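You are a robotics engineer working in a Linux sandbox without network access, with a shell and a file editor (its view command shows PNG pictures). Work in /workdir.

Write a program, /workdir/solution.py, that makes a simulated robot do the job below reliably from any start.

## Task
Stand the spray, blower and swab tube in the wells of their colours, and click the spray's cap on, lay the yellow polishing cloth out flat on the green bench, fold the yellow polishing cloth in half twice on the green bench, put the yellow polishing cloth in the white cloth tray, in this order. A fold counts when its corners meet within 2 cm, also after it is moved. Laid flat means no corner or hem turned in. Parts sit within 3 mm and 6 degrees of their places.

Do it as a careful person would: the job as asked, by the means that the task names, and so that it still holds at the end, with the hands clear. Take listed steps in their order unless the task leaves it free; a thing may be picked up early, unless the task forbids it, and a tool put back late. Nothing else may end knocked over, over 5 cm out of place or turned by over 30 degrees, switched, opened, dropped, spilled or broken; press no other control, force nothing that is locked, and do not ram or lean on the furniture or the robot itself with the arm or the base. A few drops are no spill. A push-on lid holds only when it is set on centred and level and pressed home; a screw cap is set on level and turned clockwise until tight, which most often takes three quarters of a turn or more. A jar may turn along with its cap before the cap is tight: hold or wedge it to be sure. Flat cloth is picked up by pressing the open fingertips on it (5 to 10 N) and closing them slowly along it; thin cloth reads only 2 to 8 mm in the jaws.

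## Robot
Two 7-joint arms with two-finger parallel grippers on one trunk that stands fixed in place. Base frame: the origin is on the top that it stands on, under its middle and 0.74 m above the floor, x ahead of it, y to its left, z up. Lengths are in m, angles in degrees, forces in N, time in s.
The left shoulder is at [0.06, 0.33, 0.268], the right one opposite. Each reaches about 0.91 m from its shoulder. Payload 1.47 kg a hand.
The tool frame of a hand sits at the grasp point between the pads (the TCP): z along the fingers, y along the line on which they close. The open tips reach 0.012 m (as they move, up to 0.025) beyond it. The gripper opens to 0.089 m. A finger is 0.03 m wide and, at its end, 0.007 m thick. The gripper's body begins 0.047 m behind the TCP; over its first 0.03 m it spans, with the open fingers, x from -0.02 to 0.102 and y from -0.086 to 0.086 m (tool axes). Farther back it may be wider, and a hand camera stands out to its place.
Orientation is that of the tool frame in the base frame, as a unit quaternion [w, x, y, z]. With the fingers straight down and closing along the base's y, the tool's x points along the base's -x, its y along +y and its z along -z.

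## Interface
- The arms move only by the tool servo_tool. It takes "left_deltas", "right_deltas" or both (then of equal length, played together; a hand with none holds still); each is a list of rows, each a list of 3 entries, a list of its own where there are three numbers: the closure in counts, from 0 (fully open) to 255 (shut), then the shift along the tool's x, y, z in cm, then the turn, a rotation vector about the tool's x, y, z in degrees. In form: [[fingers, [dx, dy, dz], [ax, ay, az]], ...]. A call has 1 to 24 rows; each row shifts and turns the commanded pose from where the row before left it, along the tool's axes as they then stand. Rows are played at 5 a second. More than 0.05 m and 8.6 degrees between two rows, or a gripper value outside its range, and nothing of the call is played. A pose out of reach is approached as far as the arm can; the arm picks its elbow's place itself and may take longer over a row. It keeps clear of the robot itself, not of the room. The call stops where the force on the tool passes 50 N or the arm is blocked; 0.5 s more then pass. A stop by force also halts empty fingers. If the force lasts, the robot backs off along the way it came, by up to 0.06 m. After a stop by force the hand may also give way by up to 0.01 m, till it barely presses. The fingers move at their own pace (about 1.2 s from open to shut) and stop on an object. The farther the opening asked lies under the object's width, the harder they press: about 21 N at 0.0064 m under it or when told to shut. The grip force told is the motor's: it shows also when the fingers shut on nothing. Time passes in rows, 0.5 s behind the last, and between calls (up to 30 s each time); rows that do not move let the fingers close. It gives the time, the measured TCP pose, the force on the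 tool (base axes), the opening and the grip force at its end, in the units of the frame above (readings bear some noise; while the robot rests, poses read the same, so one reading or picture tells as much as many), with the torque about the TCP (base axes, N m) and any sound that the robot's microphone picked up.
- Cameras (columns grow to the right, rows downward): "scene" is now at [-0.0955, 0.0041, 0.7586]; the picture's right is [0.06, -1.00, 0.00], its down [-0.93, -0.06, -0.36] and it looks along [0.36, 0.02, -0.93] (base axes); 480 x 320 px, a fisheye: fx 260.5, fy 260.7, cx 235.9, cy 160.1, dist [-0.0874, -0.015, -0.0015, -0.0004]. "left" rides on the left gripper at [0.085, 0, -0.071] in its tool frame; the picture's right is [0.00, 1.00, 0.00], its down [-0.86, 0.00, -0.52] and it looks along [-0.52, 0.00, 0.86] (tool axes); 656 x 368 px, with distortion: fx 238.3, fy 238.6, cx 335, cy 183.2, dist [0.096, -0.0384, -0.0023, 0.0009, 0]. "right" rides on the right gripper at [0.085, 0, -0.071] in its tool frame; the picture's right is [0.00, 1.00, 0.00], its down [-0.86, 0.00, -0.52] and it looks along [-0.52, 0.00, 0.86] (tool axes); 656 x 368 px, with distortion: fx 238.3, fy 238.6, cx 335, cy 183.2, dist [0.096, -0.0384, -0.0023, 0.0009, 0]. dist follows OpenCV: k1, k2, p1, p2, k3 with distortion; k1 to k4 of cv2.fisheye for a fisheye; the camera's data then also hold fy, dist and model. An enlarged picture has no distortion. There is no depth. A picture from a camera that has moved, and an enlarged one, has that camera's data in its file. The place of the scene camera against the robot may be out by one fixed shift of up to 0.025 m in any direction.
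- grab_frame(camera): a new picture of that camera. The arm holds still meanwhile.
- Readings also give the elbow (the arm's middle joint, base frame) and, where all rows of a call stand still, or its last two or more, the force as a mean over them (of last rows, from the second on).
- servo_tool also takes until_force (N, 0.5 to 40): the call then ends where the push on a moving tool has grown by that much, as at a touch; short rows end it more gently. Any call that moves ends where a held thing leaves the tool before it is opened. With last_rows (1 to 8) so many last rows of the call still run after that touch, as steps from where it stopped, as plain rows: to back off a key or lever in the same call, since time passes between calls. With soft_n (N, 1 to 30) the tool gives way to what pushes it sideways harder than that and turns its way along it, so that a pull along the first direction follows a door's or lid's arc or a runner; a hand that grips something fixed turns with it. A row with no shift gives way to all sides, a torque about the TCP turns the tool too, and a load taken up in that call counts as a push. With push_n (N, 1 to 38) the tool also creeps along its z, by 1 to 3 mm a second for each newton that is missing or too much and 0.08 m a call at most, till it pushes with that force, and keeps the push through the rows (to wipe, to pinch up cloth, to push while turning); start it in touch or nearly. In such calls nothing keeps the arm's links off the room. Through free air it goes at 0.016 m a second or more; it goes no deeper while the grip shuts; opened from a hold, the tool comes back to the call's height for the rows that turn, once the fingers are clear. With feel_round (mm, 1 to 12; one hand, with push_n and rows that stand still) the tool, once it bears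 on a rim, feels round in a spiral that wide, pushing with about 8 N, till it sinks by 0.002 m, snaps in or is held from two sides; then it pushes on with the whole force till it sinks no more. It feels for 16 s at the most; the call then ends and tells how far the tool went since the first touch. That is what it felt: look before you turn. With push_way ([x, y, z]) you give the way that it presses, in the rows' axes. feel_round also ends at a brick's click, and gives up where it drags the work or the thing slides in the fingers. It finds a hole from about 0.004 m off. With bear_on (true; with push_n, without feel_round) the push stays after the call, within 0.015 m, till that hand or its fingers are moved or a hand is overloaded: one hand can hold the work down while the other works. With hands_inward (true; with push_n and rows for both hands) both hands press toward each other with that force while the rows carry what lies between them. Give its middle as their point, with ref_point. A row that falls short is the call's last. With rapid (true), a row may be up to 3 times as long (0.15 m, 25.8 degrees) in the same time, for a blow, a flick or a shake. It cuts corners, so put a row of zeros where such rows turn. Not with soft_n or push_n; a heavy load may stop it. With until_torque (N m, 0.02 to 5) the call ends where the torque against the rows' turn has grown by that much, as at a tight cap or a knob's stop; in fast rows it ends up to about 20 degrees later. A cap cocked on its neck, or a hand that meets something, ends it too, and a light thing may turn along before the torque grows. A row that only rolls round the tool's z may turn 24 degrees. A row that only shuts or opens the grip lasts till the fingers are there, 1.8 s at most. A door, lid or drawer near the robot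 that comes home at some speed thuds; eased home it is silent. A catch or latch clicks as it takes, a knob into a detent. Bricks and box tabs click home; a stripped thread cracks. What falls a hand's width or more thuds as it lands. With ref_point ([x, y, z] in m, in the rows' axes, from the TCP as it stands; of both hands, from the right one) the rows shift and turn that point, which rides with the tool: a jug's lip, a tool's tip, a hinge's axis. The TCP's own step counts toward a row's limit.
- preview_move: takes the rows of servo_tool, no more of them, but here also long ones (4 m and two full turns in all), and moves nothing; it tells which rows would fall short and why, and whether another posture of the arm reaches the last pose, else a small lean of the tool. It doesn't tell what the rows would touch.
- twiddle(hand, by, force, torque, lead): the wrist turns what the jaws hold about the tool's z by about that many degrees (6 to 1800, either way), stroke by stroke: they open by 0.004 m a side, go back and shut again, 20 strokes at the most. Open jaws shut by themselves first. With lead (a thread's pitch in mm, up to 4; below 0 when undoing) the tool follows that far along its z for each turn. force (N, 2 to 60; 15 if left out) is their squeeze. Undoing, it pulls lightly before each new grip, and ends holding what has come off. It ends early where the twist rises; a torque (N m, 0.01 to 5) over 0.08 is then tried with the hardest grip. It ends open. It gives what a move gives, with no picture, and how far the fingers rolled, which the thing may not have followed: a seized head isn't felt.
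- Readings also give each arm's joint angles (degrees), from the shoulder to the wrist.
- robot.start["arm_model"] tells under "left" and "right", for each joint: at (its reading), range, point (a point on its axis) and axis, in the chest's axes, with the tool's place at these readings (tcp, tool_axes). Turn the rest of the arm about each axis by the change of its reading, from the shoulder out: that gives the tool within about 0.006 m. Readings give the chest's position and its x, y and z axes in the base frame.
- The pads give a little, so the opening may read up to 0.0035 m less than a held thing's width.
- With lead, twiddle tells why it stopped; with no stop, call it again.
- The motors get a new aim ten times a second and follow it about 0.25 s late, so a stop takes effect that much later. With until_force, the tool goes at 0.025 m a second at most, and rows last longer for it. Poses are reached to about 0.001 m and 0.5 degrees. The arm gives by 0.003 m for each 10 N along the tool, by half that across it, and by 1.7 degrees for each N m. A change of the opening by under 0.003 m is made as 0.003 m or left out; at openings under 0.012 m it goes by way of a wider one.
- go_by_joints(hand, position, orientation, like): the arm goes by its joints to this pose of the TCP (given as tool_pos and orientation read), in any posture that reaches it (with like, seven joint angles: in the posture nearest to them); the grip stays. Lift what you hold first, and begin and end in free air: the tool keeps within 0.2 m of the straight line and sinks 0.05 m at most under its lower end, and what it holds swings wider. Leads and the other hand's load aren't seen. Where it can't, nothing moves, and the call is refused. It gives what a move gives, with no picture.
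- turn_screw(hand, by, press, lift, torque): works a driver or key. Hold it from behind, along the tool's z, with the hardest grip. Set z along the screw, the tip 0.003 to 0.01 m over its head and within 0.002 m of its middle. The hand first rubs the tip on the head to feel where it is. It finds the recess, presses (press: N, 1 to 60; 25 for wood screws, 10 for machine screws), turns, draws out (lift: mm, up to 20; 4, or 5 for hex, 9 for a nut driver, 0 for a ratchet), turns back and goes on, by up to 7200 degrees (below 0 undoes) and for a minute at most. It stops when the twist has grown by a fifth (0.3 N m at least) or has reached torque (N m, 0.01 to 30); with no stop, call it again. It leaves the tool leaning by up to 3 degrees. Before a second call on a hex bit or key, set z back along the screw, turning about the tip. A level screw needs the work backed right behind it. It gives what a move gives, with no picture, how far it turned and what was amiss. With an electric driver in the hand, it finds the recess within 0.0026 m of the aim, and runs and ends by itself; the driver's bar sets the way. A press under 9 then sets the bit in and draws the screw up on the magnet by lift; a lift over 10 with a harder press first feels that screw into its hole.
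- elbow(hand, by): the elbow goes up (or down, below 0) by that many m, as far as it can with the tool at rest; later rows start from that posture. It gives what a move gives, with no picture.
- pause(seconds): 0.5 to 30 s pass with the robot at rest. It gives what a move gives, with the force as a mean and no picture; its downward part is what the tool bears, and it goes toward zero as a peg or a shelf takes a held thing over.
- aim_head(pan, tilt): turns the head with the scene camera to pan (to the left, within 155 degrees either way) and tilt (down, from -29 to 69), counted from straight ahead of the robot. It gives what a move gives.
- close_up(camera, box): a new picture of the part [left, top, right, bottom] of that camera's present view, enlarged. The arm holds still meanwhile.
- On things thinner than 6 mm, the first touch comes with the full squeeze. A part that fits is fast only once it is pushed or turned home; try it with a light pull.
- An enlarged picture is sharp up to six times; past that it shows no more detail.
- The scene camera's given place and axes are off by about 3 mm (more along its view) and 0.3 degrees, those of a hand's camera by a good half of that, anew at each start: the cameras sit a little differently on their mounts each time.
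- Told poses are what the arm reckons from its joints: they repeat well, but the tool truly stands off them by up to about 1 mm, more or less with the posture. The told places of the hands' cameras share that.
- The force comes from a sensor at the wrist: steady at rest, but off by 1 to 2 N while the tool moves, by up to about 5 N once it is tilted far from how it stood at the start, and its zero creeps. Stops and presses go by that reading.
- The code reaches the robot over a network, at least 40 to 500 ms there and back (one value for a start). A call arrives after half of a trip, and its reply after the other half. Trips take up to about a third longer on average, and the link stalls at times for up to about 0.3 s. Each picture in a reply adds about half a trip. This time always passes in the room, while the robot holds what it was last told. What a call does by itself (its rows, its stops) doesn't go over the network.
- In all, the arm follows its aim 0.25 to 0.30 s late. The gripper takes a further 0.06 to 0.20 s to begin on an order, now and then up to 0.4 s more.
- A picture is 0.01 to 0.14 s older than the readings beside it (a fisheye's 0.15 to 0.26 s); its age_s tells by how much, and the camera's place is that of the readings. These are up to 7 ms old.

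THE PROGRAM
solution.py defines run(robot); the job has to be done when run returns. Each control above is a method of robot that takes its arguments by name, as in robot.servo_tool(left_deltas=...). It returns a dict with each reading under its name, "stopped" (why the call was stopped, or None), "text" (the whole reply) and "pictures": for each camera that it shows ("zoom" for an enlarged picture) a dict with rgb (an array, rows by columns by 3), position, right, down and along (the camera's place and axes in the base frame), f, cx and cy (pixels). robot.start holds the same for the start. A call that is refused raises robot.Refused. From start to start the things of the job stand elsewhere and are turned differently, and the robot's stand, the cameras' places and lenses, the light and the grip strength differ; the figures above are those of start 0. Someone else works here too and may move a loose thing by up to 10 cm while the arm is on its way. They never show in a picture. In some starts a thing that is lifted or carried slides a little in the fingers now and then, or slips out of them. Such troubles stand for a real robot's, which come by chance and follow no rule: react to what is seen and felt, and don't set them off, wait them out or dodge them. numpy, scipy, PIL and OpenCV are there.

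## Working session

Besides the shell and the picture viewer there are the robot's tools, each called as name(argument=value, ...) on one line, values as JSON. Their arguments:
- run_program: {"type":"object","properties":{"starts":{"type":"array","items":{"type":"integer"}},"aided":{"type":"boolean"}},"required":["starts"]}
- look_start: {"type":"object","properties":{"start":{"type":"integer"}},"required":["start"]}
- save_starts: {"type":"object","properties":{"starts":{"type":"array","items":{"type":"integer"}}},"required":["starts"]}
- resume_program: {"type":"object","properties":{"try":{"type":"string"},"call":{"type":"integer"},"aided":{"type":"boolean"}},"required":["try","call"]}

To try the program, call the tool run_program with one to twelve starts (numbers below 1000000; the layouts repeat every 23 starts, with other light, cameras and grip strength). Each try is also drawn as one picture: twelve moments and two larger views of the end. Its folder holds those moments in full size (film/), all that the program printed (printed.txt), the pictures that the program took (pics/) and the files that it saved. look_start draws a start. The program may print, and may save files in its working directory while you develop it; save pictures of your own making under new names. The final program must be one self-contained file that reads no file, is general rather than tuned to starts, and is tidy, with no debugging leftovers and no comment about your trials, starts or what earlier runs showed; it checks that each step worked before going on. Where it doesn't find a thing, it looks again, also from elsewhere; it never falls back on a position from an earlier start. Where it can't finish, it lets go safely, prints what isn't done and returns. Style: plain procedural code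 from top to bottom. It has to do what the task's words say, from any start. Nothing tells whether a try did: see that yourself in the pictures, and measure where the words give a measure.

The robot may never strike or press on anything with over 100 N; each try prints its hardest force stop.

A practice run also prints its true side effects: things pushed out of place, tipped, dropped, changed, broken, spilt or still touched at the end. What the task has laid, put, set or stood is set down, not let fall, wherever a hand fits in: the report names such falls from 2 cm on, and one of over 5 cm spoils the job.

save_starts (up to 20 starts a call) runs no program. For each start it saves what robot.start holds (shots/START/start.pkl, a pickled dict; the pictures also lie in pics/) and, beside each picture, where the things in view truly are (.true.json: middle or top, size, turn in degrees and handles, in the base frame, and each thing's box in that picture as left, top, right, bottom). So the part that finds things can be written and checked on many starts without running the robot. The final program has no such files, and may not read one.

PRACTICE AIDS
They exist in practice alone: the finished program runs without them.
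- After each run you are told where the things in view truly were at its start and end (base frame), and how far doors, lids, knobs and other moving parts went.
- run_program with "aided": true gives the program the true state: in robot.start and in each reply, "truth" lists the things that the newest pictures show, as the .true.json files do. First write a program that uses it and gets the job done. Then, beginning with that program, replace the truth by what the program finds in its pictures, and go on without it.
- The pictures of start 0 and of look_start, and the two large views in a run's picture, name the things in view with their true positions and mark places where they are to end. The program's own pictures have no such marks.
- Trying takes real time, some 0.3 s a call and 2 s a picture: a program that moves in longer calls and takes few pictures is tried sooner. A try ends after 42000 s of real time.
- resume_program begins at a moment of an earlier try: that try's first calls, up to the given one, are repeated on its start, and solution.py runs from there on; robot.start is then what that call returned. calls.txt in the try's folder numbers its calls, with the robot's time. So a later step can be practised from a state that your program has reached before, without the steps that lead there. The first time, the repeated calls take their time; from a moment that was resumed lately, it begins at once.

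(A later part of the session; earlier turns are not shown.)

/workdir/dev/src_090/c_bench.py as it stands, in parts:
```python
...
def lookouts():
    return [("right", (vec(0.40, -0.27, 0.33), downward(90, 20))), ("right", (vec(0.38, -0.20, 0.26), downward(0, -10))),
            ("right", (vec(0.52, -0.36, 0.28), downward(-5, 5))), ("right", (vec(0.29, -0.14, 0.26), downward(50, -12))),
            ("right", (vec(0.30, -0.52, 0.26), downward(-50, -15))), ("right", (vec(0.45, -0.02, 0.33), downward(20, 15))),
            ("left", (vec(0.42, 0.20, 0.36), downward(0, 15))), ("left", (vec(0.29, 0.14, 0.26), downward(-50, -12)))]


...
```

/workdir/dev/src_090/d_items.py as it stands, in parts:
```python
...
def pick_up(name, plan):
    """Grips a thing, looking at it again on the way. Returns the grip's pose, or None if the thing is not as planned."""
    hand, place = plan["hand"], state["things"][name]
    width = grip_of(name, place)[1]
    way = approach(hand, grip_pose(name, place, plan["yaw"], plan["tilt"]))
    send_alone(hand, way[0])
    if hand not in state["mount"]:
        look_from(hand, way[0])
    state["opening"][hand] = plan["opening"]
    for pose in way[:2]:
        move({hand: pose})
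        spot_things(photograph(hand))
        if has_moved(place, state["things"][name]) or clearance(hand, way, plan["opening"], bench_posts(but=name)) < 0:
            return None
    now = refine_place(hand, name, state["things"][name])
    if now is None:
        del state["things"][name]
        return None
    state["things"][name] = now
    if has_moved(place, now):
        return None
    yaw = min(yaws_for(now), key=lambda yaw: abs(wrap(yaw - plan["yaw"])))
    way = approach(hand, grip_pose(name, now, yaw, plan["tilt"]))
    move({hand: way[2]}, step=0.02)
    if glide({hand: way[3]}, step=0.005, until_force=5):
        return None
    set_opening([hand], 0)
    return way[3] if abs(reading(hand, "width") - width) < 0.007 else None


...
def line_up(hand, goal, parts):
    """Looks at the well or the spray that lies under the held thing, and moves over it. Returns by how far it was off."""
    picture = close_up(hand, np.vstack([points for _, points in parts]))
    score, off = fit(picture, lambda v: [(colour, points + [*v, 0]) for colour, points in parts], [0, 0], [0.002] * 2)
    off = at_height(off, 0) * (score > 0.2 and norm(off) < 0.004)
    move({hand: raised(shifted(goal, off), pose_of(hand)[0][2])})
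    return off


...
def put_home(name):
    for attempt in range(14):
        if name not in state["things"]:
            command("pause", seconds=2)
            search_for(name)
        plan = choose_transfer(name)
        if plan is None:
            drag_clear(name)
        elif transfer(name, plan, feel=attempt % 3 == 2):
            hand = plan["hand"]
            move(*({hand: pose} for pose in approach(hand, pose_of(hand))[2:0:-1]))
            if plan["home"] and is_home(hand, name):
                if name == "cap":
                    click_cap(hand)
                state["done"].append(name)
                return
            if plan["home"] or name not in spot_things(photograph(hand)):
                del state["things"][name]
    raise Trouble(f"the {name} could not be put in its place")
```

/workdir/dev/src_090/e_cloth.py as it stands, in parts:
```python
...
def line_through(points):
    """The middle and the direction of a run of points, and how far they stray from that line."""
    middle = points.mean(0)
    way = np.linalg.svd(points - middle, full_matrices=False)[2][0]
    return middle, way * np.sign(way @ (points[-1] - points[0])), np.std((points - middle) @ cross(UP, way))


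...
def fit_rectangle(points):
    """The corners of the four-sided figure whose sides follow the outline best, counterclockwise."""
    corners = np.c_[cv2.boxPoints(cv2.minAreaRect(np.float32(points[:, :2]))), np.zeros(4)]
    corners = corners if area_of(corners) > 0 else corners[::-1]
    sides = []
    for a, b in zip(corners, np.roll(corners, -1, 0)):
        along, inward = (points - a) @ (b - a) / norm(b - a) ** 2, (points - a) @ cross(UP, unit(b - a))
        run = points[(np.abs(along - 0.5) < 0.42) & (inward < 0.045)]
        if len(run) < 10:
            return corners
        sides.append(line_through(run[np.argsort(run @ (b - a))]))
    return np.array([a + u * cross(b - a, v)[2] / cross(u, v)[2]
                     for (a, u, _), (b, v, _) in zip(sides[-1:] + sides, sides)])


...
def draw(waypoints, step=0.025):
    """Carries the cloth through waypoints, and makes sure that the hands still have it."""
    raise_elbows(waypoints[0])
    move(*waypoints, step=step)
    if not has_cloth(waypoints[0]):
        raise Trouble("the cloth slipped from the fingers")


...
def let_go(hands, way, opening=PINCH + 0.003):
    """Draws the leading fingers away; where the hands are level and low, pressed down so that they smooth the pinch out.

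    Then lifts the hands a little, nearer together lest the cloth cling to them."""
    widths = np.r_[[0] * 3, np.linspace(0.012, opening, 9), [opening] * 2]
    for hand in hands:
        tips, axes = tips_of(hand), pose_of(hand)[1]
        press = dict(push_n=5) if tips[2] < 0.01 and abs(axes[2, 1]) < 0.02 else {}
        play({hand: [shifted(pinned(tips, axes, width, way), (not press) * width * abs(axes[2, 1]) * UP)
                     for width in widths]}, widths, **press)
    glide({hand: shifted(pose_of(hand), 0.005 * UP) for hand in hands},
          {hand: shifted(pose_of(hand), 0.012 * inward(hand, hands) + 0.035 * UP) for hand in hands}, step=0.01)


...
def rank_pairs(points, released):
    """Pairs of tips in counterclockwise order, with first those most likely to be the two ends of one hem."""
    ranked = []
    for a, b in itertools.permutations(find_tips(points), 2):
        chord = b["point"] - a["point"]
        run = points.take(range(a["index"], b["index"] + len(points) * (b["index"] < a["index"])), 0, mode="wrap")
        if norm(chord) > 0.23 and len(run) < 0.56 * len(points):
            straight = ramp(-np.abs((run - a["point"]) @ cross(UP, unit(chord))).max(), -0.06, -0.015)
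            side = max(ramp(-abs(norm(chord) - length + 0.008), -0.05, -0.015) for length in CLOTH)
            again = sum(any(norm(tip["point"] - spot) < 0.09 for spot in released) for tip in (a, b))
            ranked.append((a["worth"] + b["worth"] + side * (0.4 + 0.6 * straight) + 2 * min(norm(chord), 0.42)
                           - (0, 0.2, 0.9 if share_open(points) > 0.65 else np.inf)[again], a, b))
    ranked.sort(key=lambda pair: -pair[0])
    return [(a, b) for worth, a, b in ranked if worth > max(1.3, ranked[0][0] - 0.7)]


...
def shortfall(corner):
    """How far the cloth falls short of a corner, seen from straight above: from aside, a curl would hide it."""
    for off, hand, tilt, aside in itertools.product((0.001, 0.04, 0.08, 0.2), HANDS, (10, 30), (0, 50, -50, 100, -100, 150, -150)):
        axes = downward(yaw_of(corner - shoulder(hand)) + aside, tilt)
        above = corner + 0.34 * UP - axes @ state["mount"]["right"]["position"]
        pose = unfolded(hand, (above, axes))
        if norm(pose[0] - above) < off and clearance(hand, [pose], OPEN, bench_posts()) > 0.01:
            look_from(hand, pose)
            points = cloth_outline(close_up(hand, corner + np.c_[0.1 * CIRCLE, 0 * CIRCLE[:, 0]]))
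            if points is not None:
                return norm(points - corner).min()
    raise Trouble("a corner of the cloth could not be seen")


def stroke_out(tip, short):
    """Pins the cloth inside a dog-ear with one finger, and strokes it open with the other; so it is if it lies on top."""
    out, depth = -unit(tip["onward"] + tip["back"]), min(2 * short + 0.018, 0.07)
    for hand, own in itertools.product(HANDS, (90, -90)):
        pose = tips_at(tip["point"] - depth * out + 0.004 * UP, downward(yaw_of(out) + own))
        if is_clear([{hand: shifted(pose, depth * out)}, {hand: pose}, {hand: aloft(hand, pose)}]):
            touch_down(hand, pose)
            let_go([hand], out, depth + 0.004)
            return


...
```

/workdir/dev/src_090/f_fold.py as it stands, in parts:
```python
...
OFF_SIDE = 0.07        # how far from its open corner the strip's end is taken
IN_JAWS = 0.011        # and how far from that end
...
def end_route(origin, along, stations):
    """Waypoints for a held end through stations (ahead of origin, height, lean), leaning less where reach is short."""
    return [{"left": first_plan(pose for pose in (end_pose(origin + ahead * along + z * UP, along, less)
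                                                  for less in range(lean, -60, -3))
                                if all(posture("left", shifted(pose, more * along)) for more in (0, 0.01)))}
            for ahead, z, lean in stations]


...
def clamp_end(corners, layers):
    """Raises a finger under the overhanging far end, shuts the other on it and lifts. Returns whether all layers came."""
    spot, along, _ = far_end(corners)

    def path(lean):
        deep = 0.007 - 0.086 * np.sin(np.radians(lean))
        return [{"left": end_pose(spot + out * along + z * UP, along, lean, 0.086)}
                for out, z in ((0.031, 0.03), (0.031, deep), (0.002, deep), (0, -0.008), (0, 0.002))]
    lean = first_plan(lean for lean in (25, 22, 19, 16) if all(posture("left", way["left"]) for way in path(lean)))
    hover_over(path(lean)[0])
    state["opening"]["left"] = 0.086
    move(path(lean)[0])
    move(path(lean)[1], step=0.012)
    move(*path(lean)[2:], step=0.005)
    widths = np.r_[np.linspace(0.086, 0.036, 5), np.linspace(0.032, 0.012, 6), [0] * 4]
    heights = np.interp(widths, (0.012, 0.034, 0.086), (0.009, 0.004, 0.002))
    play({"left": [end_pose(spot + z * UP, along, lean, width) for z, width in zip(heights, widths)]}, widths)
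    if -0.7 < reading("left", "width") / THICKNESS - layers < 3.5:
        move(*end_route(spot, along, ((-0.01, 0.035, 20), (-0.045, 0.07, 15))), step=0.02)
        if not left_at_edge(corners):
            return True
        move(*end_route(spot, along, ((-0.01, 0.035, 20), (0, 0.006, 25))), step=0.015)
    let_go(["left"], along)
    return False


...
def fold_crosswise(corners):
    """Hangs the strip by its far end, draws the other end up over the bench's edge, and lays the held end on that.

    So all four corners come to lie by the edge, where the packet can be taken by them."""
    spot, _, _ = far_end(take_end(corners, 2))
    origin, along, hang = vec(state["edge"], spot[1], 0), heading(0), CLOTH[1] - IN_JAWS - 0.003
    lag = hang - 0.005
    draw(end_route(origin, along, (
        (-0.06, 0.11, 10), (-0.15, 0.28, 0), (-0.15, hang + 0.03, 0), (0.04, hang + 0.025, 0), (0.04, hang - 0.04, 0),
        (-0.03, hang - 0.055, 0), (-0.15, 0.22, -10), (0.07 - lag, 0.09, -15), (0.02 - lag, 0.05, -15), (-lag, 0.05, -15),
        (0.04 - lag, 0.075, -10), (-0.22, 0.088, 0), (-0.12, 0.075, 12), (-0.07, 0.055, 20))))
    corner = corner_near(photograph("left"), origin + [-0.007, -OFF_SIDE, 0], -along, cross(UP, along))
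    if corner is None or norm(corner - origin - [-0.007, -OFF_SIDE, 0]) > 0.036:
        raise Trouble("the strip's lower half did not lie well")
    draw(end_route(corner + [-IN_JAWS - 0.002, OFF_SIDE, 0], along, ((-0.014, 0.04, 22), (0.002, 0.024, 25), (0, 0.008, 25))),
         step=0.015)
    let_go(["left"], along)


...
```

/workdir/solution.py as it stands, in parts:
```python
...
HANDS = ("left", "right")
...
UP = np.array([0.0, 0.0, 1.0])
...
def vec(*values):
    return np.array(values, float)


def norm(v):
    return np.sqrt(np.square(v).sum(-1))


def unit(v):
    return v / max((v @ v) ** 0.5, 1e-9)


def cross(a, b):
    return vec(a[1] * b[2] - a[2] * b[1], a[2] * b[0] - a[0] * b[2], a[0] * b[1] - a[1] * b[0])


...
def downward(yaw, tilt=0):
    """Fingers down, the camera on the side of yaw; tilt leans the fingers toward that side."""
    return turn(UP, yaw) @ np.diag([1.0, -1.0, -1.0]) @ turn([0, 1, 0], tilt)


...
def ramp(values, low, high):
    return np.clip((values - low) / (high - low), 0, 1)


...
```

```bash
cd /workdir && python3 - <<'P'
def sub(f,a,b):
    s=open(f).read(); assert s.count(a)==1,(f,a,s.count(a)); open(f,'w').write(s.replace(a,b))
sub('src/c_bench.py','''    return [("right", (vec(0.40, -0.27, 0.33), downward(90, 20))), ("right", (vec(0.38, -0.20, 0.26), downward(0, -10))),
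            ("right", (vec(0.52, -0.36, 0.28), downward(-5, 5))), ("right", (vec(0.29, -0.14, 0.26), downward(50, -12))),
            ("right", (vec(0.30, -0.52, 0.26), downward(-50, -15))), ("right", (vec(0.45, -0.02, 0.33), downward(20, 15))),
            ("left", (vec(0.42, 0.20, 0.36), downward(0, 15))), ("left", (vec(0.29, 0.14, 0.26), downward(-50, -12)))]
''','''    """Hands and their poses from which, taken together, the whole bench is seen."""
    return [("right", (vec(0.40, -0.27, 0.33), downward(90, 20))),
            ("right", (vec(0.38, -0.20, 0.26), downward(0, -10))),
            ("right", (vec(0.52, -0.36, 0.28), downward(-5, 5))),
            ("right", (vec(0.29, -0.14, 0.26), downward(50, -12))),
            ("right", (vec(0.30, -0.52, 0.26), downward(-50, -15))),
            ("right", (vec(0.45, -0.02, 0.33), downward(20, 15))),
            ("left", (vec(0.42, 0.20, 0.36), downward(0, 15))),
            ("left", (vec(0.29, 0.14, 0.26), downward(-50, -12)))]
''')
sub('src/d_items.py','''    """Grips a thing, looking at it again on the way. Returns the grip's pose, or None if the thing is not as planned."""''',
 '''    """Grips a thing, looking at it again on the way. Returns the grip's pose, or None if all is not as planned."""''')
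sub('src/d_items.py','''    """Looks at the well or the spray that lies under the held thing, and moves over it. Returns by how far it was off."""''',
 '''    """Looks at the well or the spray under the held thing, and moves over it. Returns by how far it was off."""''')
sub('src/d_items.py','''    for attempt in range(14):''','''    """Stands a thing in its place, finding and taking it anew whenever it has moved or slipped."""
    for count in range(14):''')
sub('src/d_items.py','feel=attempt % 3 == 2','feel=count % 3 == 2')
sub('src/e_cloth.py','''    """Draws the leading fingers away; where the hands are level and low, pressed down so that they smooth the pinch out.''',
'''    """Draws the leading fingers away; where the hands are level and low, pressed down to smooth the pinch out.''')
sub('src/e_cloth.py','''    for off, hand, tilt, aside in itertools.product((0.001, 0.04, 0.08, 0.2), HANDS, (10, 30), (0, 50, -50, 100, -100, 150, -150)):
''','''    asides = (0, 50, -50, 100, -100, 150, -150)
    for off, hand, tilt, aside in itertools.product((0.001, 0.04, 0.08, 0.2), HANDS, (10, 30), asides):
''')
sub('src/e_cloth.py','''    """Pins the cloth inside a dog-ear with one finger, and strokes it open with the other; so it is if it lies on top."""''',
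'''    """Pins the cloth inside a dog-ear with one finger, and strokes the dog-ear open with the other."""''')
sub('src/e_cloth.py','''        along, inward = (points - a) @ (b - a) / norm(b - a) ** 2, (points - a) @ cross(UP, unit(b - a))
        run = points[(np.abs(along - 0.5) < 0.42) & (inward < 0.045)]
        if len(run) < 10:
            return corners
        sides.append(line_through(run[np.argsort(run @ (b - a))]))''','''        along, depth = (points - a) @ (b - a) / norm(b - a) ** 2, (points - a) @ cross(UP, unit(b - a))
        edge = points[(np.abs(along - 0.5) < 0.42) & (depth < 0.045)]
        if len(edge) < 10:
            return corners
        sides.append(line_through(edge[np.argsort(edge @ (b - a))]))''')
sub('src/e_cloth.py','''        run = points.take(range(a["index"], b["index"] + len(points) * (b["index"] < a["index"])), 0, mode="wrap")
        if norm(chord) > 0.23 and len(run) < 0.56 * len(points):
            straight = ramp(-np.abs((run - a["point"])''','''        edge = points.take(range(a["index"], b["index"] + len(points) * (b["index"] < a["index"])), 0, mode="wrap")
        if norm(chord) > 0.23 and len(edge) < 0.56 * len(points):
            straight = ramp(-np.abs((edge - a["point"])''')
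sub('src/f_fold.py','''    """Raises a finger under the overhanging far end, shuts the other on it and lifts. Returns whether all layers came."""''',
'''    """Raises a finger under the overhanging end, shuts the other on it and lifts. Returns whether all layers came."""''')
sub('src/f_fold.py','''        (-0.03, hang - 0.055, 0), (-0.15, 0.22, -10), (0.07 - lag, 0.09, -15), (0.02 - lag, 0.05, -15), (-lag, 0.05, -15),
        (0.04 - lag, 0.075, -10), (-0.22, 0.088, 0), (-0.12, 0.075, 12), (-0.07, 0.055, 20))))''',
'''        (-0.03, hang - 0.055, 0), (-0.15, 0.22, -10), (0.07 - lag, 0.09, -15), (0.02 - lag, 0.05, -15),
        (-lag, 0.05, -15), (0.04 - lag, 0.075, -10), (-0.22, 0.088, 0), (-0.12, 0.075, 12), (-0.07, 0.055, 20))))''')
sub('src/f_fold.py','''    draw(end_route(corner + [-IN_JAWS - 0.002, OFF_SIDE, 0], along, ((-0.014, 0.04, 22), (0.002, 0.024, 25), (0, 0.008, 25))),
         step=0.015)''','''    goal = corner + [-IN_JAWS - 0.002, OFF_SIDE, 0]
    draw(end_route(goal, along, ((-0.014, 0.04, 22), (0.002, 0.024, 25), (0, 0.008, 25))), step=0.015)''')
P
cat src/*.py > solution.py; python3 -m py_compile solution.py; awk 'length>120' solution.py; cat dev/devlib.py dev/clothlog.py dev/hooks.py
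```

```text
# ======== dev only
import builtins, pickle, time
np.set_printoptions(precision=4,suppress=True,linewidth=170)
_log=open('log.txt','w'); _t0=time.time(); _n=[0]; TRUTH={}
def log(*a):
    builtins.print(f"[{_n[0]} {state.get('readings',{}).get('clock',0):.0f}s {time.time()-_t0:.0f}r]",*a,file=_log,flush=True)
def note_truth(r):
    for t in r.get('truth') or []:
        if 'centre' in t: TRUTH[t['name']]=t
        elif t['name']=='green bench': TRUTH['bench']=t
_command=command
def command(name,**kw):
    r=_command(name,**kw); _n[0]+=1; note_truth(r)
    for h in HANDS:
        if h+'_elbow' in r and name not in('grab_frame','close_up') and r[h+'_elbow'][0]<-0.06: log('ELBOW',h,r[h+'_elbow'],r[h+'_joint angles'],r[h+'_tool_pos'])
    if r.get('stopped'): log('STOP',name,r['stopped'][:110].replace('the force on the tool changed by as much as was asked','touch').split(';')[0])
    return r
def boot(robot):
    state.update(robot=robot,pose={},mount={},bench_colour={},things={},done=[],wells=None,tray=None,bench=False,heard="",doubts=[],attempts=1); note_truth(robot.start)
    if 'left_tool_pos' not in robot.start: command('pause',seconds=0.5)
    else: take_readings(robot.start)
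    state['opening']={h:(0 if reading(h,'width')<0.01 else min(OPEN,reading(h,'width'))) for h in HANDS}
def show(tag,h):
    log(tag,h,reading(h,'tool_pos'),'F',reading(h,'wrist_force'),'w',reading(h,'width'),reading(h,'finger_force'),'J',reading(h,'joint angles'))
def cloth_truth(): return TRUTH.get('yellow polishing cloth')
def cinfo(tag):
    c=cloth_truth()
    if not c: return None
    k=np.array(c['own_corners']); log(tag,'open',c['lies_open'],'top',c['top_z'],k.tolist(),'sides',norm(k-np.roll(k,-1,0)).round(3)); return k
NAMES={'spray':'cleaner spray','blower':'dust blower','swab tube':'swab tube','cap':'spray cap'}
def short(v):
    if isinstance(v,dict): return '{..}' if 'goal_yaw' not in v else short(tuple(v[k] for k in ('hand','yaw','tilt','goal_yaw')))+('' if v.get('home',1) else short(v['goal']))
    if isinstance(v,np.ndarray): return str(v.round(4).tolist()) if v.size<=4 else '[]'
    if isinstance(v,(tuple,list)): return '('+','.join(short(x) for x in v[:5])+')'
    if isinstance(v,(float,np.floating)): return f'{v:.4g}'
    return str(v)
def trace(*names):
    for n in names:
        def wrapper(*a,_f=globals()[n],_n=n,**k):
            r=_f(*a,**k); log(_n,short(a),'->',short(r)); return r
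        globals()[n]=wrapper
def true_place(name):
    t=TRUTH.get(NAMES[name]); return None if t is None else (t['centre'],t['tilt'])
def variant():
    """next line of dev/queue.txt"""
    import fcntl
    with open('/workdir/dev/queue.txt','r+') as f:
        fcntl.flock(f,fcntl.LOCK_EX); L=f.read().strip().split('\n'); f.seek(0); f.truncate(); f.write('\n'.join(L[1:]))
    log('VARIANT',L[0]); return eval(L[0])
import sys
VIEWS=[]; LAST={}
def top_view(p,pts=None,tag=''):
    x,y=np.mgrid[.65:.05:-.002,.46:-.34:-.002]
    im=np.ascontiguousarray(sample(np.float32(p['rgb']),project(p,np.stack([x,y,0*x+.003],-1))).astype(np.uint8)[...,::-1])
    c=cloth_truth()
    if c:
        for i,k in enumerate(c['own_corners']): cv2.circle(im,UV(k),2,(255,0,0),-1); cv2.putText(im,f"{i}" + (f"^{k[2]*1000:.0f}" if k[2]>0.008 else ''),UV(k),0,.4,(255,0,0),1)
        tag+=f" open {c['lies_open']}"
    if pts is not None:
        for t in find_tips(pts): cv2.putText(im,f"{t['worth']*9.4:.0f}",tuple(np.add(UV(t['point']),(-8,12))),0,.35,(0,0,255),1)
    cv2.putText(im,tag,(2,12),0,.45,(255,255,255),1)
    VIEWS.append(im); save_views()
def UV(q): return (int((.46-q[1])*500),int((.65-q[0])*500))
def save_views():
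    v=VIEWS+[0*VIEWS[0]]*(-len(VIEWS)%5)
    cv2.imwrite('views.png',np.vstack([np.hstack(v[i:i+5]) for i in range(0,len(v),5)]))
_outline=cloth_outline
def cloth_outline(p,*a,**k):
    pts=_outline(p,*a,**k)
    if p['f']<300 and PHASE[0]!='stow' or sys._getframe(1).f_code.co_name=='shortfall': return pts
    top_view(p,pts,str(_n[0]))
    LAST.setdefault('shots',[]).append(dict(pic={k:v for k,v in p.items() if k not in('colour','blurred','smooth','light')},truth=cloth_truth(),pts=pts,call=_n[0]))
    pickle.dump(dict(shots=LAST['shots'],state={k:v for k,v in state.items() if k not in('robot','readings')}),open('out.pkl','wb'))
    return pts
_pinch=pinch
def pinch(h,q,out,*a,**k):
    if VIEWS: cv2.line(VIEWS[-1],UV(q),UV(q+out*.036),(0,0,0) if h=='left' else (255,0,255),2); save_views()
    return _pinch(h,q,out,*a,**k)
def reboot(robot,run):
    boot(robot); o=pickle.load(open(f'/workdir/runs/{run}/out.pkl','rb'))['state']
    for k in ('mount','bench_colour','things','wells','tray','bench','done'): state[k]=o[k]
def snap(name,p): cv2.imwrite(name+'.png',p['rgb'][...,::-1])
def rows(hand,items,**o):
    """items: (width, base-frame shift)"""
    R=pose_of(hand)[1]; state['opening'][hand]=items[-1][0]
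    return command('servo_tool',**{hand+'_deltas':[[int(round(255*(1-w/OPEN))),(100*np.asarray(d,float)@R).tolist(),[0,0,0]] for w,d in items]},**o)
def tipcam(hand,name):
    p=pose_of(hand); t=p[0]+p[1][:,2]*0.02; snap(name,close_up(hand,[t+p[1][:,1]*.07,t-p[1][:,1]*.07,t+[0,0,.02]],4))
def peek(hand,point,name,r=0.06):
    point=np.asarray(point,float); snap(name,close_up(hand,[point+[a*r,b*r,0] for a in(-1,1) for b in(-1,1)],2))
def over(hand,point,yaw,z=0.12):
    return leaning(hand,at_height(point,z),yaw)
def wrench(hand,tag):
    R=pose_of(hand)[1]; log(tag,hand,'z',round(pose_of(hand)[0][2],4),'F',np.round(reading(hand,'wrist_force')@R,1),'T',np.round(reading(hand,'torque')@R,3),'w',reading(hand,'width'),'tilt',np.degrees(R[2,:2]).round(2))
def press(hand,n,force,w=None):
    w=state['opening'][hand] if w is None else w
    return rows(hand,[(w,[0,0,0])]*n,push_n=force,bear_on=True)
def sceneshot(name,pts,r=0.03):
    s=command('grab_frame',camera='scene')['pictures']['scene']
    A=np.array([s['right'],s['down'],s['along']]); q=(np.asarray(pts,float)-s['position'])@A.T
    px=cv2.fisheye.distortPoints((q[:,:2]/q[:,2:])[None],np.array([[s['f'],0,s['cx']],[0,s['fy'],s['cy']],[0,0,1]]),np.array(s['dist'],float))[0]
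    m=(px.min(0)+px.max(0))/2; h=max(np.ptp(px[:,0])/3,np.ptp(px[:,1])/2)/2+6; m=np.clip(m,[3*h,2*h],[480-3*h,320-2*h])
    snap(name,command('close_up',camera='scene',box=[int(v) for v in (m[0]-3*h,m[1]-2*h,m[0]+3*h,m[1]+2*h)])['pictures']['zoom'])
def both(hands,widths,force,still=3):
    d={h+'_deltas':[[int(round(255*(1-state['opening'][h]/OPEN))),[0,0,0],[0,0,0]]]*still+[[int(round(255*(1-w/OPEN))),[0,0,0],[0,0,0]] for w in widths] for h in hands}
    for h in hands: state['opening'][h]=widths[-1]
    return command('servo_tool',**d,push_n=force)
def topshot(name,pts,hand='left'):
    c=np.mean(pts,0); look_from(hand,(vec(min(c[0]+.1,.56),c[1],0.3),downward(0,10)))
    snap(name,close_up(hand,pts,25))
def tip_pose(tips,yaw,tilt=0):
    R=downward(yaw,tilt); return np.asarray(tips,float)-FINGER_REACH*R[:,2]+UP*0.015*abs(np.sin(np.radians(tilt))),R
def shot(n,hands=HANDS):
    k=gaps(n); sceneshot(n,list(k)+[pose_of(h)[0] for h in hands])
def rel(path,ws): return [[int(round(255*(1-w/OPEN))),(100*a[1].T@(b[0]-a[0])).tolist(),Rotation.from_matrix(a[1].T@b[1]).as_rotvec(degrees=True).tolist()] for w,a,b in zip(ws[1:],path,path[1:])]
def send(hand,path,ws,**o):
    state['opening'][hand]=ws[-1]; return command('servo_tool',**{hand+'_deltas':rel(path,ws)},**o)
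def K():
    TRUTH.pop('yellow polishing cloth',None); command('grab_frame',camera='scene'); c=cloth_truth()
    return np.array(c['own_corners']) if c else np.zeros((4,3))
def mm(v): return (np.asarray(v)*1000).round().astype(int).tolist()
def gaps(tag):
    k=K(); log(tag,mm(k),'gaps',mm(norm(k-np.roll(k,-1,0))),mm(norm(k[:2]-k[2:])),'tips',[mm(tips_of(h)) for h in HANDS if tips_of(h)[2]<.06]); return k
def after(name,f):
    g=globals()[name]
    def w(*a,**k):
        r=g(*a,**k); f(r,*a); return r
    globals()[name]=w
def before(name,f):
    g=globals()[name]
    def w(*a,**k):
        f(*a); return g(*a,**k)
    globals()[name]=w
PHASE=['items']
def phase(n): return lambda *a:(PHASE.__setitem__(0,n),log('==',n))
def _cn(r,pic,guess,*a):
    c=cloth_truth()
    if c and r is not None:
        k=np.array(c['own_corners']); i=np.argsort(norm(k-r))[:2]; log('corner',mm((r-guess)[:2]),'truth-found',[mm(k[j]-r) for j in i if norm(k[j]-r)<.04])
    else: log('corner',r,guess)
after('corner_near',_cn)
after('pinch',lambda r,h,*a:log('pinch',h,reading(h,'width')))
after('stretch',lambda r,*a:log('stretch',round(2*(r+OFF_TIP)+.015,3)))
after('clamp_end',lambda r,*a:(log('clamp',r,reading('left','width')),gaps('clamped')))
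after('slide',lambda r,c,d,i:gaps(f'slid {mm(d)}'))
def _shape(p,*a):
    if p is None or (not a and PHASE[0]!='spread' and PHASE[0]!='stow'): return
    r=shape_of(p); c=cloth_truth(); k=np.array(c['own_corners']) if c else r[0]
    log('shape',mm(r[1]),mm(r[2]),'open',c and c['lies_open'],mm(r[0][:,:2]),'miss',mm([norm(p-q).min() for q in r[0]]),'off',mm([norm((k-q)[:,:2]).min() for q in r[0]]))
after('look_at_cloth',_shape); after('look_at_tray',_shape)
def _sf(r,c):
    t=cloth_truth(); k=np.array(t['own_corners']) if t else np.zeros((1,3)); k=k[np.argmin(norm(k-c))]
    log('short',mm(r),'at',mm(c[:2]),'true',mm(k-c*[1,1,0]))
after('shortfall',_sf); after('border_inside',lambda r,c,i,d:log('border',i,mm(r)))
after('line_up',lambda r,h,g,p:log('line_up',(r*1000).round(1)[:2],((p[0][1].mean(0)+r)*1000).round(1)[:2]))
before('stroke_out',lambda t,s:log('STROKE',mm(t['point'][:2]),mm(s)))
before('hang_and_lay',lambda p:p['lay'] is turning_over and log('TURN'))
after('put_home',lambda r,n:log('home',n,true_place(n)))
after('attempt',lambda r,*a:r and log('TROUBLE',r))
import sys; before('set_down',lambda *a:log('set_down',a,sys.exc_info()[1]))
before('spread_cloth',phase('spread')); before('fold_lengthwise',phase('fold1')); before('fold_crosswise',phase('fold2')); before('stow_cloth',phase('stow'))
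after('spread_cloth',lambda r:gaps('FLAT')); after('fold_lengthwise',lambda *a:gaps('FOLD1')); after('fold_crosswise',lambda *a:gaps('FOLD2')); after('stow_cloth',lambda *a:gaps('END'))
before('let_go',lambda *a:PHASE[0]=='fold1' and gaps('held'))
trace('transfer')
def watch(x=None):
    x=free_area()[1] if x is None else x
    state['opening']['right']=OPEN; swing('right',(vec(x-.01,-.16,.24),downward(-90,-35))); move({'right':(vec(x,-.07,.075),downward(-90,-48))}); photograph('right')
def side(name,point=None,r=.035):
    t=tips_of('left') if point is None else point
    snap(name,close_up('right',[t+[a*r,0,b*r*.5+.005] for a in(-1,1) for b in(-1,1)],0))
after('left_at_edge',lambda r,*a:log('left_at_edge',r))

_ce=clamp_end
def clamp_end(*a):
    global let_go
    keep=let_go
    def let_go(*b): log('jaws',reading('left','width')); keep(*b)
    try: return _ce(*a)
    finally: let_go=keep
```

```bash
cd /workdir; cat src/*.py > solution.py
```

```text
(no output)
```

run_program(starts=[100,101,102,103,104,105,106,107], aided=false)

```text
start 100: the program ran to its end; ended at 701 s after 378 calls; force stops 0; side effects: none; picture: runs/091_start100/film.png
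truly, at the start (base frame, m): cleaner spray middle [0.206, -0.312, 0.055], turned 63.0 degrees; dust blower middle [0.328, -0.324, 0.063], turned -52.0 degrees; swab tube middle [0.465, -0.325, 0.045], turned -62.0 degrees; spray cap middle [0.138, -0.251, 0.015], turned 120.0 degrees; yellow polishing cloth middle [0.368, 0.213, 0.02], its own corners [[0.439, 0.17, 0.001], [0.473, 0.241, 0.009], [0.273, 0.253, 0.001], [0.362, 0.115, 0.001]], 23% lying open; green bench top [0.21, 0.05, 0.0], turned 90.0 degrees; white cloth tray top [0.43, -0.17, 0.004], turned 90.0 degrees; white cloth tray middle [0.43, -0.17, 0.013], turned 90.0 degrees
truly, at the end (base frame, m): cleaner spray middle [0.239, -0.199, 0.06], turned 63.0 degrees; dust blower middle [0.24, -0.136, 0.068], turned -52.0 degrees; swab tube middle [0.24, -0.075, 0.05], turned -28.0 degrees; spray cap middle [0.239, -0.199, 0.106], turned 120.0 degrees; yellow polishing cloth middle [0.432, -0.171, 0.008], its own corners [[0.517, -0.245, 0.009], [0.521, -0.243, 0.008], [0.522, -0.241, 0.007], [0.519, -0.241, 0.005]], 26% lying open; green bench top [0.21, 0.05, 0.0], turned 90.0 degrees; white cloth tray top [0.43, -0.17, 0.004], turned 90.0 degrees; red test lead middle [0.258, 0.66, 0.003]; red plug middle [0.131, 0.634, 0.006], turned 90.0 degrees; red plug middle [0.131, 0.686, 0.006], turned 90.0 degrees; yellow test lead middle [0.258, 0.776, 0.003]; yellow plug middle [0.134, 0.75, 0.006], turned 90.0 degrees; white cloth tray middle [0.43, -0.17, 0.013], turned 90.0 degrees; yellow plug middle [0.134, 0.802, 0.006], turned 90.0 degrees

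start 101: the program ran to its end; ended at 630 s after 332 calls; force stops 0; side effects: none; picture: runs/091_start101/film.png
truly, at the start (base frame, m): cleaner spray middle [0.203, -0.342, 0.055], turned -89.0 degrees; dust blower middle [0.344, -0.393, 0.063], turned -61.0 degrees; swab tube middle [0.261, -0.39, 0.045], turned -66.0 degrees; spray cap middle [0.014, -0.199, 0.015], turned 40.0 degrees; yellow polishing cloth middle [0.216, 0.13, 0.019], its own corners [[0.243, 0.078, 0.001], [0.318, 0.108, 0.011], [0.146, 0.215, 0.003], [0.12, 0.033, 0.001]], 24% lying open; green bench top [0.16, 0.0, 0.0], turned 90.0 degrees; white cloth tray top [0.38, -0.22, 0.004], turned 90.0 degrees; white cloth tray middle [0.38, -0.22, 0.013], turned 90.0 degrees; door lever middle [-0.272, -0.611, 0.281], turned to -0.0 degrees (shut 0.0, open 40.0); door middle [-0.272, -0.9, 0.259], turned to 0.0 degrees (shut 0.0, open 100.0)
truly, at the end (base frame, m): cleaner spray middle [0.19, -0.25, 0.06], turned -89.0 degrees; dust blower middle [0.191, -0.185, 0.068], turned -61.0 degrees; swab tube middle [0.189, -0.125, 0.05], turned 9.0 degrees; spray cap middle [0.19, -0.25, 0.106], turned 40.0 degrees; yellow polishing cloth middle [0.382, 0.166, 0.002], its own corners [[0.527, 0.353, 0.001], [0.241, 0.348, 0.01], [0.234, -0.021, 0.001], [0.525, -0.019, 0.006]], 98% lying open; green bench top [0.16, 0.0, 0.0], turned 90.0 degrees; white cloth tray top [0.38, -0.22, 0.004], turned 90.0 degrees; red test lead middle [0.208, 0.61, 0.003]; yellow test lead middle [0.208, 0.726, 0.003]; red plug middle [0.081, 0.584, 0.006], turned 90.0 degrees; red plug middle [0.081, 0.636, 0.006], turned 90.0 degrees; white cloth tray middle [0.38, -0.22, 0.013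], turned 90.0 degrees; yellow plug middle [0.084, 0.7, 0.006], turned 90.0 degrees; yellow plug middle [0.084, 0.752, 0.006], turned 90.0 degrees
truly, parts that move: door lever turns from 0 (shut) to 40 (open) degrees: -0 at the start, -0 to -0 on the way, -0 at the end; door turns from 0 (shut) to 100 (open) degrees: 0 at the start, 0 to 0 on the way, 0 at the end
Not done: folding and stowing the cloth, as there is no room to take the cloth.

start 102: the program ran to its end; ended at 2896 s after 1390 calls; force stops 0; side effects: none; picture: runs/091_start102/film.png
truly, at the start (base frame, m): cleaner spray middle [0.314, -0.363, 0.055], turned -35.0 degrees; dust blower middle [0.551, -0.38, 0.063], turned -41.0 degrees; swab tube middle [0.482, -0.378, 0.045], turned -113.0 degrees; spray cap middle [0.38, -0.385, 0.015], turned -95.0 degrees; yellow polishing cloth middle [0.341, 0.171, 0.017], its own corners [[0.399, 0.141, 0.001], [0.453, 0.197, 0.004], [0.281, 0.252, 0.001], [0.294, 0.036, 0.002]], 26% lying open; green bench top [0.21, 0.0, 0.0], turned 90.0 degrees; white cloth tray top [0.43, -0.22, 0.004], turned 90.0 degrees; white cloth tray middle [0.43, -0.22, 0.013], turned 90.0 degrees
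truly, at the end (base frame, m): cleaner spray middle [0.241, -0.25, 0.06], turned -36.0 degrees; dust blower middle [0.24, -0.187, 0.068], turned -41.0 degrees; swab tube middle [0.24, -0.126, 0.05], turned -83.0 degrees; spray cap middle [0.241, -0.25, 0.106], turned -95.0 degrees; yellow polishing cloth middle [0.442, -0.225, 0.008], its own corners [[0.528, -0.293, 0.006], [0.527, -0.29, 0.005], [0.534, -0.294, 0.01], [0.538, -0.296, 0.008]], 26% lying open; green bench top [0.21, 0.0, 0.0], turned 90.0 degrees; white cloth tray top [0.43, -0.22, 0.004], turned 90.0 degrees; red test lead middle [0.258, 0.61, 0.003]; red plug middle [0.131, 0.584, 0.006], turned 90.0 degrees; yellow test lead middle [0.258, 0.726, 0.003]; red plug middle [0.131, 0.636, 0.006], turned 90.0 degrees; yellow plug middle [0.134, 0.7, 0.006], turned 90.0 degrees; white cloth tray middle [0.43, -0.22, 0.013], turned 90.0 degrees; yellow plug middle [0.134, 0.752, 0.006], turned 90.0 degrees

start 103: the program ran to its end; ended at 481 s after 265 calls; force stops 0; side effects: none; picture: runs/091_start103/film.png
truly, at the start (base frame, m): cleaner spray middle [0.148, -0.198, 0.055], turned -83.0 degrees; dust blower middle [0.388, -0.385, 0.063], turned 18.0 degrees; swab tube middle [0.521, -0.367, 0.045], turned -135.0 degrees; spray cap middle [0.249, -0.336, 0.015], turned 31.0 degrees; yellow polishing cloth middle [0.281, 0.202, 0.02], its own corners [[0.322, 0.179, 0.001], [0.372, 0.235, 0.018], [0.233, 0.18, 0.024], [0.256, 0.075, 0.001]], 21% lying open; green bench top [0.21, 0.0, 0.0], turned 90.0 degrees; white cloth tray top [0.43, -0.22, 0.004], turned 90.0 degrees; white cloth tray middle [0.43, -0.22, 0.013], turned 90.0 degrees
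truly, at the end (base frame, m): cleaner spray middle [0.241, -0.25, 0.06], turned -83.0 degrees; dust blower middle [0.24, -0.185, 0.068], turned 18.0 degrees; swab tube middle [0.24, -0.126, 0.05], turned -121.0 degrees; spray cap middle [0.241, -0.25, 0.106], turned 23.0 degrees; yellow polishing cloth middle [0.435, -0.22, 0.008], its own corners [[0.524, -0.294, 0.008], [0.522, -0.292, 0.011], [0.524, -0.29, 0.005], [0.524, -0.288, 0.007]], 27% lying open; green bench top [0.21, 0.0, 0.0], turned 90.0 degrees; white cloth tray top [0.43, -0.22, 0.004], turned 90.0 degrees; red test lead middle [0.258, 0.61, 0.003]; red plug middle [0.131, 0.584, 0.006], turned 90.0 degrees; yellow test lead middle [0.258, 0.726, 0.003]; red plug middle [0.131, 0.636, 0.006], turned 90.0 degrees; yellow plug middle [0.134, 0.7, 0.006], turned 90.0 degrees; white cloth tray middle [0.43, -0.22, 0.013], turned 90.0 degrees; yellow plug middle [0.134, 0.752, 0.006], turned 90.0 degrees

start 104: the program ran to its end; ended at 495 s after 290 calls; force stops 0; side effects: none; picture: runs/091_start104/film.png
truly, at the start (base frame, m): cleaner spray middle [0.241, -0.262, 0.055], turned 45.0 degrees; dust blower middle [0.027, -0.126, 0.063], turned -64.0 degrees; swab tube middle [0.388, -0.328, 0.045], turned 174.0 degrees; spray cap middle [0.553, -0.341, 0.015], turned 82.0 degrees; yellow polishing cloth middle [0.362, 0.184, 0.019], its own corners [[0.398, 0.154, 0.001], [0.467, 0.185, 0.015], [0.318, 0.245, 0.001], [0.305, 0.075, 0.001]], 22% lying open; green bench top [0.21, 0.05, 0.0], turned 90.0 degrees; white cloth tray top [0.43, -0.17, 0.004], turned 90.0 degrees; white cloth tray middle [0.43, -0.17, 0.013], turned 90.0 degrees
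truly, at the end (base frame, m): cleaner spray middle [0.241, -0.2, 0.06], turned 45.0 degrees; dust blower middle [0.24, -0.135, 0.068], turned -65.0 degrees; swab tube middle [0.239, -0.074, 0.05], turned -156.0 degrees; spray cap middle [0.241, -0.2, 0.106], turned 86.0 degrees; yellow polishing cloth middle [0.431, -0.17, 0.008], its own corners [[0.522, -0.24, 0.009], [0.522, -0.24, 0.008], [0.524, -0.236, 0.006], [0.521, -0.237, 0.005]], 25% lying open; green bench top [0.21, 0.05, 0.0], turned 90.0 degrees; white cloth tray top [0.43, -0.17, 0.004], turned 90.0 degrees; red test lead middle [0.258, 0.66, 0.003]; red plug middle [0.131, 0.634, 0.006], turned 90.0 degrees; red plug middle [0.131, 0.686, 0.006], turned 90.0 degrees; yellow test lead middle [0.258, 0.776, 0.003]; yellow plug middle [0.134, 0.75, 0.006], turned 90.0 degrees; white cloth tray middle [0.43, -0.17, 0.013], turned 90.0 degrees; yellow plug middle [0.134, 0.802, 0.006], turned 90.0 degrees

start 105: the program ran to its end; ended at 512 s after 283 calls; force stops 0; side effects: none; picture: runs/091_start105/film.png
truly, at the start (base frame, m): cleaner spray middle [0.142, -0.244, 0.055], turned 142.0 degrees; swab tube middle [0.5, -0.373, 0.045], turned -116.0 degrees; spray cap middle [0.353, -0.387, 0.015], turned -30.0 degrees; yellow polishing cloth middle [0.266, 0.172, 0.018], its own corners [[0.313, 0.147, 0.001], [0.369, 0.2, 0.018], [0.167, 0.227, 0.002], [0.212, 0.079, 0.001]], 22% lying open; green bench top [0.21, 0.0, 0.0], turned 90.0 degrees; white cloth tray top [0.43, -0.22, 0.004], turned 90.0 degrees; white cloth tray middle [0.43, -0.22, 0.013], turned 90.0 degrees
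truly, at the end (base frame, m): cleaner spray middle [0.24, -0.25, 0.06], turned 142.0 degrees; dust blower middle [0.24, -0.185, 0.068], turned -73.0 degrees; swab tube middle [0.24, -0.125, 0.05], turned -86.0 degrees; spray cap middle [0.24, -0.25, 0.106], turned -30.0 degrees; yellow polishing cloth middle [0.436, -0.222, 0.008], its own corners [[0.525, -0.289, 0.006], [0.524, -0.291, 0.005], [0.525, -0.291, 0.011], [0.525, -0.292, 0.008]], 26% lying open; green bench top [0.21, 0.0, 0.0], turned 90.0 degrees; white cloth tray top [0.43, -0.22, 0.004], turned 90.0 degrees; red test lead middle [0.258, 0.61, 0.003]; red plug middle [0.131, 0.584, 0.006], turned 90.0 degrees; yellow test lead middle [0.258, 0.726, 0.003]; red plug middle [0.131, 0.636, 0.006], turned 90.0 degrees; yellow plug middle [0.134, 0.7, 0.006], turned 90.0 degrees; white cloth tray middle [0.43, -0.22, 0.013], turned 90.0 degrees; yellow plug middle [0.134, 0.752, 0.006], turned 90.0 degrees

start 106: the program ran to its end; ended at 1472 s after 759 calls; force stops 0; side effects: none; picture: runs/091_start106/film.png
truly, at the start (base frame, m): cleaner spray middle [0.127, -0.211, 0.055], turned -165.0 degrees; dust blower middle [0.343, -0.366, 0.063], turned 5.0 degrees; spray cap middle [0.407, -0.37, 0.015], turned -148.0 degrees; yellow polishing cloth middle [0.314, 0.152, 0.018], its own corners [[0.354, 0.1, 0.001], [0.425, 0.128, 0.012], [0.229, 0.239, 0.001], [0.23, 0.05, 0.001]], 25% lying open; green bench top [0.21, 0.0, 0.0], turned 90.0 degrees; white cloth tray top [0.43, -0.22, 0.004], turned 90.0 degrees; white cloth tray middle [0.43, -0.22, 0.013], turned 90.0 degrees
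truly, at the end (base frame, m): cleaner spray middle [0.241, -0.25, 0.06], turned -165.0 degrees; dust blower middle [0.24, -0.186, 0.068], turned 4.0 degrees; swab tube middle [0.241, -0.125, 0.05], turned -69.0 degrees; spray cap middle [0.241, -0.25, 0.106], turned -178.0 degrees; yellow polishing cloth middle [0.434, -0.224, 0.008], its own corners [[0.524, -0.297, 0.011], [0.52, -0.295, 0.016], [0.525, -0.292, 0.005], [0.524, -0.29, 0.009]], 26% lying open; green bench top [0.21, 0.0, 0.0], turned 90.0 degrees; white cloth tray top [0.43, -0.22, 0.004], turned 90.0 degrees; red test lead middle [0.258, 0.61, 0.003]; red plug middle [0.131, 0.584, 0.006], turned 90.0 degrees; yellow test lead middle [0.258, 0.726, 0.003]; red plug middle [0.131, 0.636, 0.006], turned 90.0 degrees; yellow plug middle [0.134, 0.7, 0.006], turned 90.0 degrees; white cloth tray middle [0.43, -0.22, 0.013], turned 90.0 degrees; yellow plug middle [0.134, 0.752, 0.006], turned 90.0 degrees

start 107: the program ran to its end; ended at 727 s after 384 calls; force stops 0; side effects: none; picture: runs/091_start107/film.png
truly, at the start (base frame, m): cleaner spray middle [0.407, -0.381, 0.055], turned -20.0 degrees; dust blower middle [0.265, -0.335, 0.063], turned -97.0 degrees; swab tube middle [0.572, -0.363, 0.045], turned 146.0 degrees; spray cap middle [0.152, -0.19, 0.015], turned -116.0 degrees; yellow polishing cloth middle [0.319, 0.168, 0.018], its own corners [[0.377, 0.161, 0.001], [0.421, 0.212, 0.02], [0.227, 0.181, 0.001], [0.326, 0.053, 0.001]], 22% lying open; green bench top [0.21, 0.0, 0.0], turned 90.0 degrees; white cloth tray top [0.43, -0.22, 0.004], turned 90.0 degrees; white cloth tray middle [0.43, -0.22, 0.013], turned 90.0 degrees
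truly, at the end (base frame, m): cleaner spray middle [0.24, -0.25, 0.06], turned -20.0 degrees; dust blower middle [0.24, -0.186, 0.068], turned -98.0 degrees; swab tube middle [0.24, -0.125, 0.05], turned 161.0 degrees; spray cap middle [0.24, -0.25, 0.106], turned -177.0 degrees; yellow polishing cloth middle [0.433, -0.221, 0.008], its own corners [[0.523, -0.288, 0.007], [0.521, -0.291, 0.005], [0.519, -0.296, 0.012], [0.519, -0.295, 0.01]], 27% lying open; green bench top [0.21, 0.0, 0.0], turned 90.0 degrees; white cloth tray top [0.43, -0.22, 0.004], turned 90.0 degrees; red test lead middle [0.258, 0.61, 0.003]; red plug middle [0.131, 0.584, 0.006], turned 90.0 degrees; yellow test lead middle [0.258, 0.726, 0.003]; red plug middle [0.131, 0.636, 0.006], turned 90.0 degrees; yellow plug middle [0.134, 0.7, 0.006], turned 90.0 degrees; white cloth tray middle [0.43, -0.22, 0.013], turned 90.0 degrees; yellow plug middle [0.134, 0.752, 0.006], turned 90.0 degrees
```

```bash
cd /workdir; ls runs/091_start101 runs/091_start101/pics | head -40; ls runs/091_start101/pics | wc -l; head -c 1500 runs/091_start101/calls.txt; tail -n 60 runs/091_start101/calls.txt | cut -c1-160
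```

```text
runs/091_start101:
calls.txt
film
film.png
pics
printed.txt
solution.py

runs/091_start101/pics:
000_left.json
000_left.png
000_right.json
000_right.png
000_scene.json
000_scene.png
005_right.json
005_right.png
006_zoom.json
006_zoom.png
007_right.json
007_right.png
010_right.json
010_right.png
011_zoom.json
011_zoom.png
014_right.json
014_right.png
017_right.json
017_right.png
018_zoom.json
018_zoom.png
026_zoom.json
026_zoom.png
033_zoom.json
033_zoom.png
038_right.json
038_right.png
041_right.json
041_right.png
042_zoom.json
204
1 3.4 s go_by_joints
2 6.3 s go_by_joints
3 9.2 s go_by_joints
4 9.6 s grab_frame
5 10.1 s close_up
6 10.6 s grab_frame
7 14.6 s go_by_joints
8 15.0 s grab_frame
9 15.4 s close_up
10 17.4 s go_by_joints
11 19.0 s servo_tool
12 19.3 s grab_frame
13 22.1 s servo_tool
14 22.4 s grab_frame
15 23.6 s close_up
16 25.3 s servo_tool
17 27.4 s servo_tool
18 29.0 s servo_tool
19 30.4 s servo_tool
20 32.6 s servo_tool
21 33.0 s close_up
22 34.2 s servo_tool
23 37.5 s servo_tool
24 39.5 s servo_tool
25 41.1 s servo_tool
26 42.5 s servo_tool
27 42.9 s close_up
28 45.4 s servo_tool
29 47.4 s go_by_joints
30 49.0 s servo_tool
31 49.3 s grab_frame
32 51.0 s servo_tool
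33 51.3 s grab_frame
34 52.2 s close_up
35 53.9 s servo_tool
36 55.8 s servo_tool
37 57.5 s servo_tool
38 58.7 s servo_tool
39 62.5 s servo_tool
40 62.9 s close_up
41 64.1 s servo_tool
42 67.3 s servo_tool
43 69.5 s servo_tool
44 71.0 s servo_tool
45 72.5 s servo_tool
46 72.8 s close_up
47 74.8 s elbow
48 76.5 s servo_tool
49 78.6 s go_by_joints
50 80.2 s servo_tool
51 80.5 s grab_frame
52 82.4 s servo_tool
53 82.7 s grab_frame
54 83.4 s close_up
55 85.0 s servo_tool
56 87.1 s servo_tool
57 88.8 s servo_tool
58 90.3 s servo_tool
59 95.2 s servo_tool
60 95.5 s close_up
61 96.8 s servo_tool
62 100.0 s servo_tool
63 102.5 s servo_tool
64 104.0 s servo_tool
65 105.4 s servo_tool
66 105.8 s close_up
67 107.9 s elbow
68 109.6 s servo_tool
69 111.4 s go_by_joints
70 112.4 s servo_tool
71 112.8 s grab_frame
72 114.8 s servo_tool
73 115273 554.6 s close_up
274 558.6 s go_by_joints
275 558.9 s grab_frame
276 559.4 s close_up
277 560.9 s go_by_joints
278 561.2 s grab_frame
279 561.7 s close_up
280 564.2 s go_by_joints
281 564.5 s grab_frame
282 565.0 s close_up
283 567.6 s go_by_joints
284 567.9 s grab_frame
285 568.5 s close_up
286 570.5 s go_by_joints
287 570.9 s grab_frame
288 571.4 s close_up
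289 575.8 s go_by_joints
290 576.1 s grab_frame
291 576.6 s close_up
292 580.7 s go_by_joints
293 581.0 s grab_frame
294 581.6 s close_up
295 583.2 s go_by_joints
296 583.5 s grab_frame
297 584.0 s close_up
298 586.5 s go_by_joints
299 586.8 s grab_frame
300 587.3 s close_up
301 590.0 s go_by_joints
302 590.3 s grab_frame
303 590.8 s close_up
304 593.0 s go_by_joints
305 593.3 s grab_frame
306 593.8 s close_up
307 598.3 s go_by_joints
308 598.6 s grab_frame
309 599.1 s close_up
310 603.1 s go_by_joints
311 603.4 s grab_frame
312 603.9 s close_up
313 605.4 s go_by_joints
314 605.7 s grab_frame
315 606.2 s close_up
316 608.7 s go_by_joints
317 609.0 s grab_frame
318 609.5 s close_up
319 612.3 s go_by_joints
320 612.6 s grab_frame
321 613.1 s close_up
322 615.4 s go_by_joints
323 615.7 s grab_frame
324 616.1 s close_up
325 620.7 s go_by_joints
326 621.0 s grab_frame
327 621.4 s close_up
328 625.5 s go_by_joints
329 625.8 s grab_frame
330 626.4 s close_up
331 628.9 s go_by_joints
332 630.0 s go_by_joints
```

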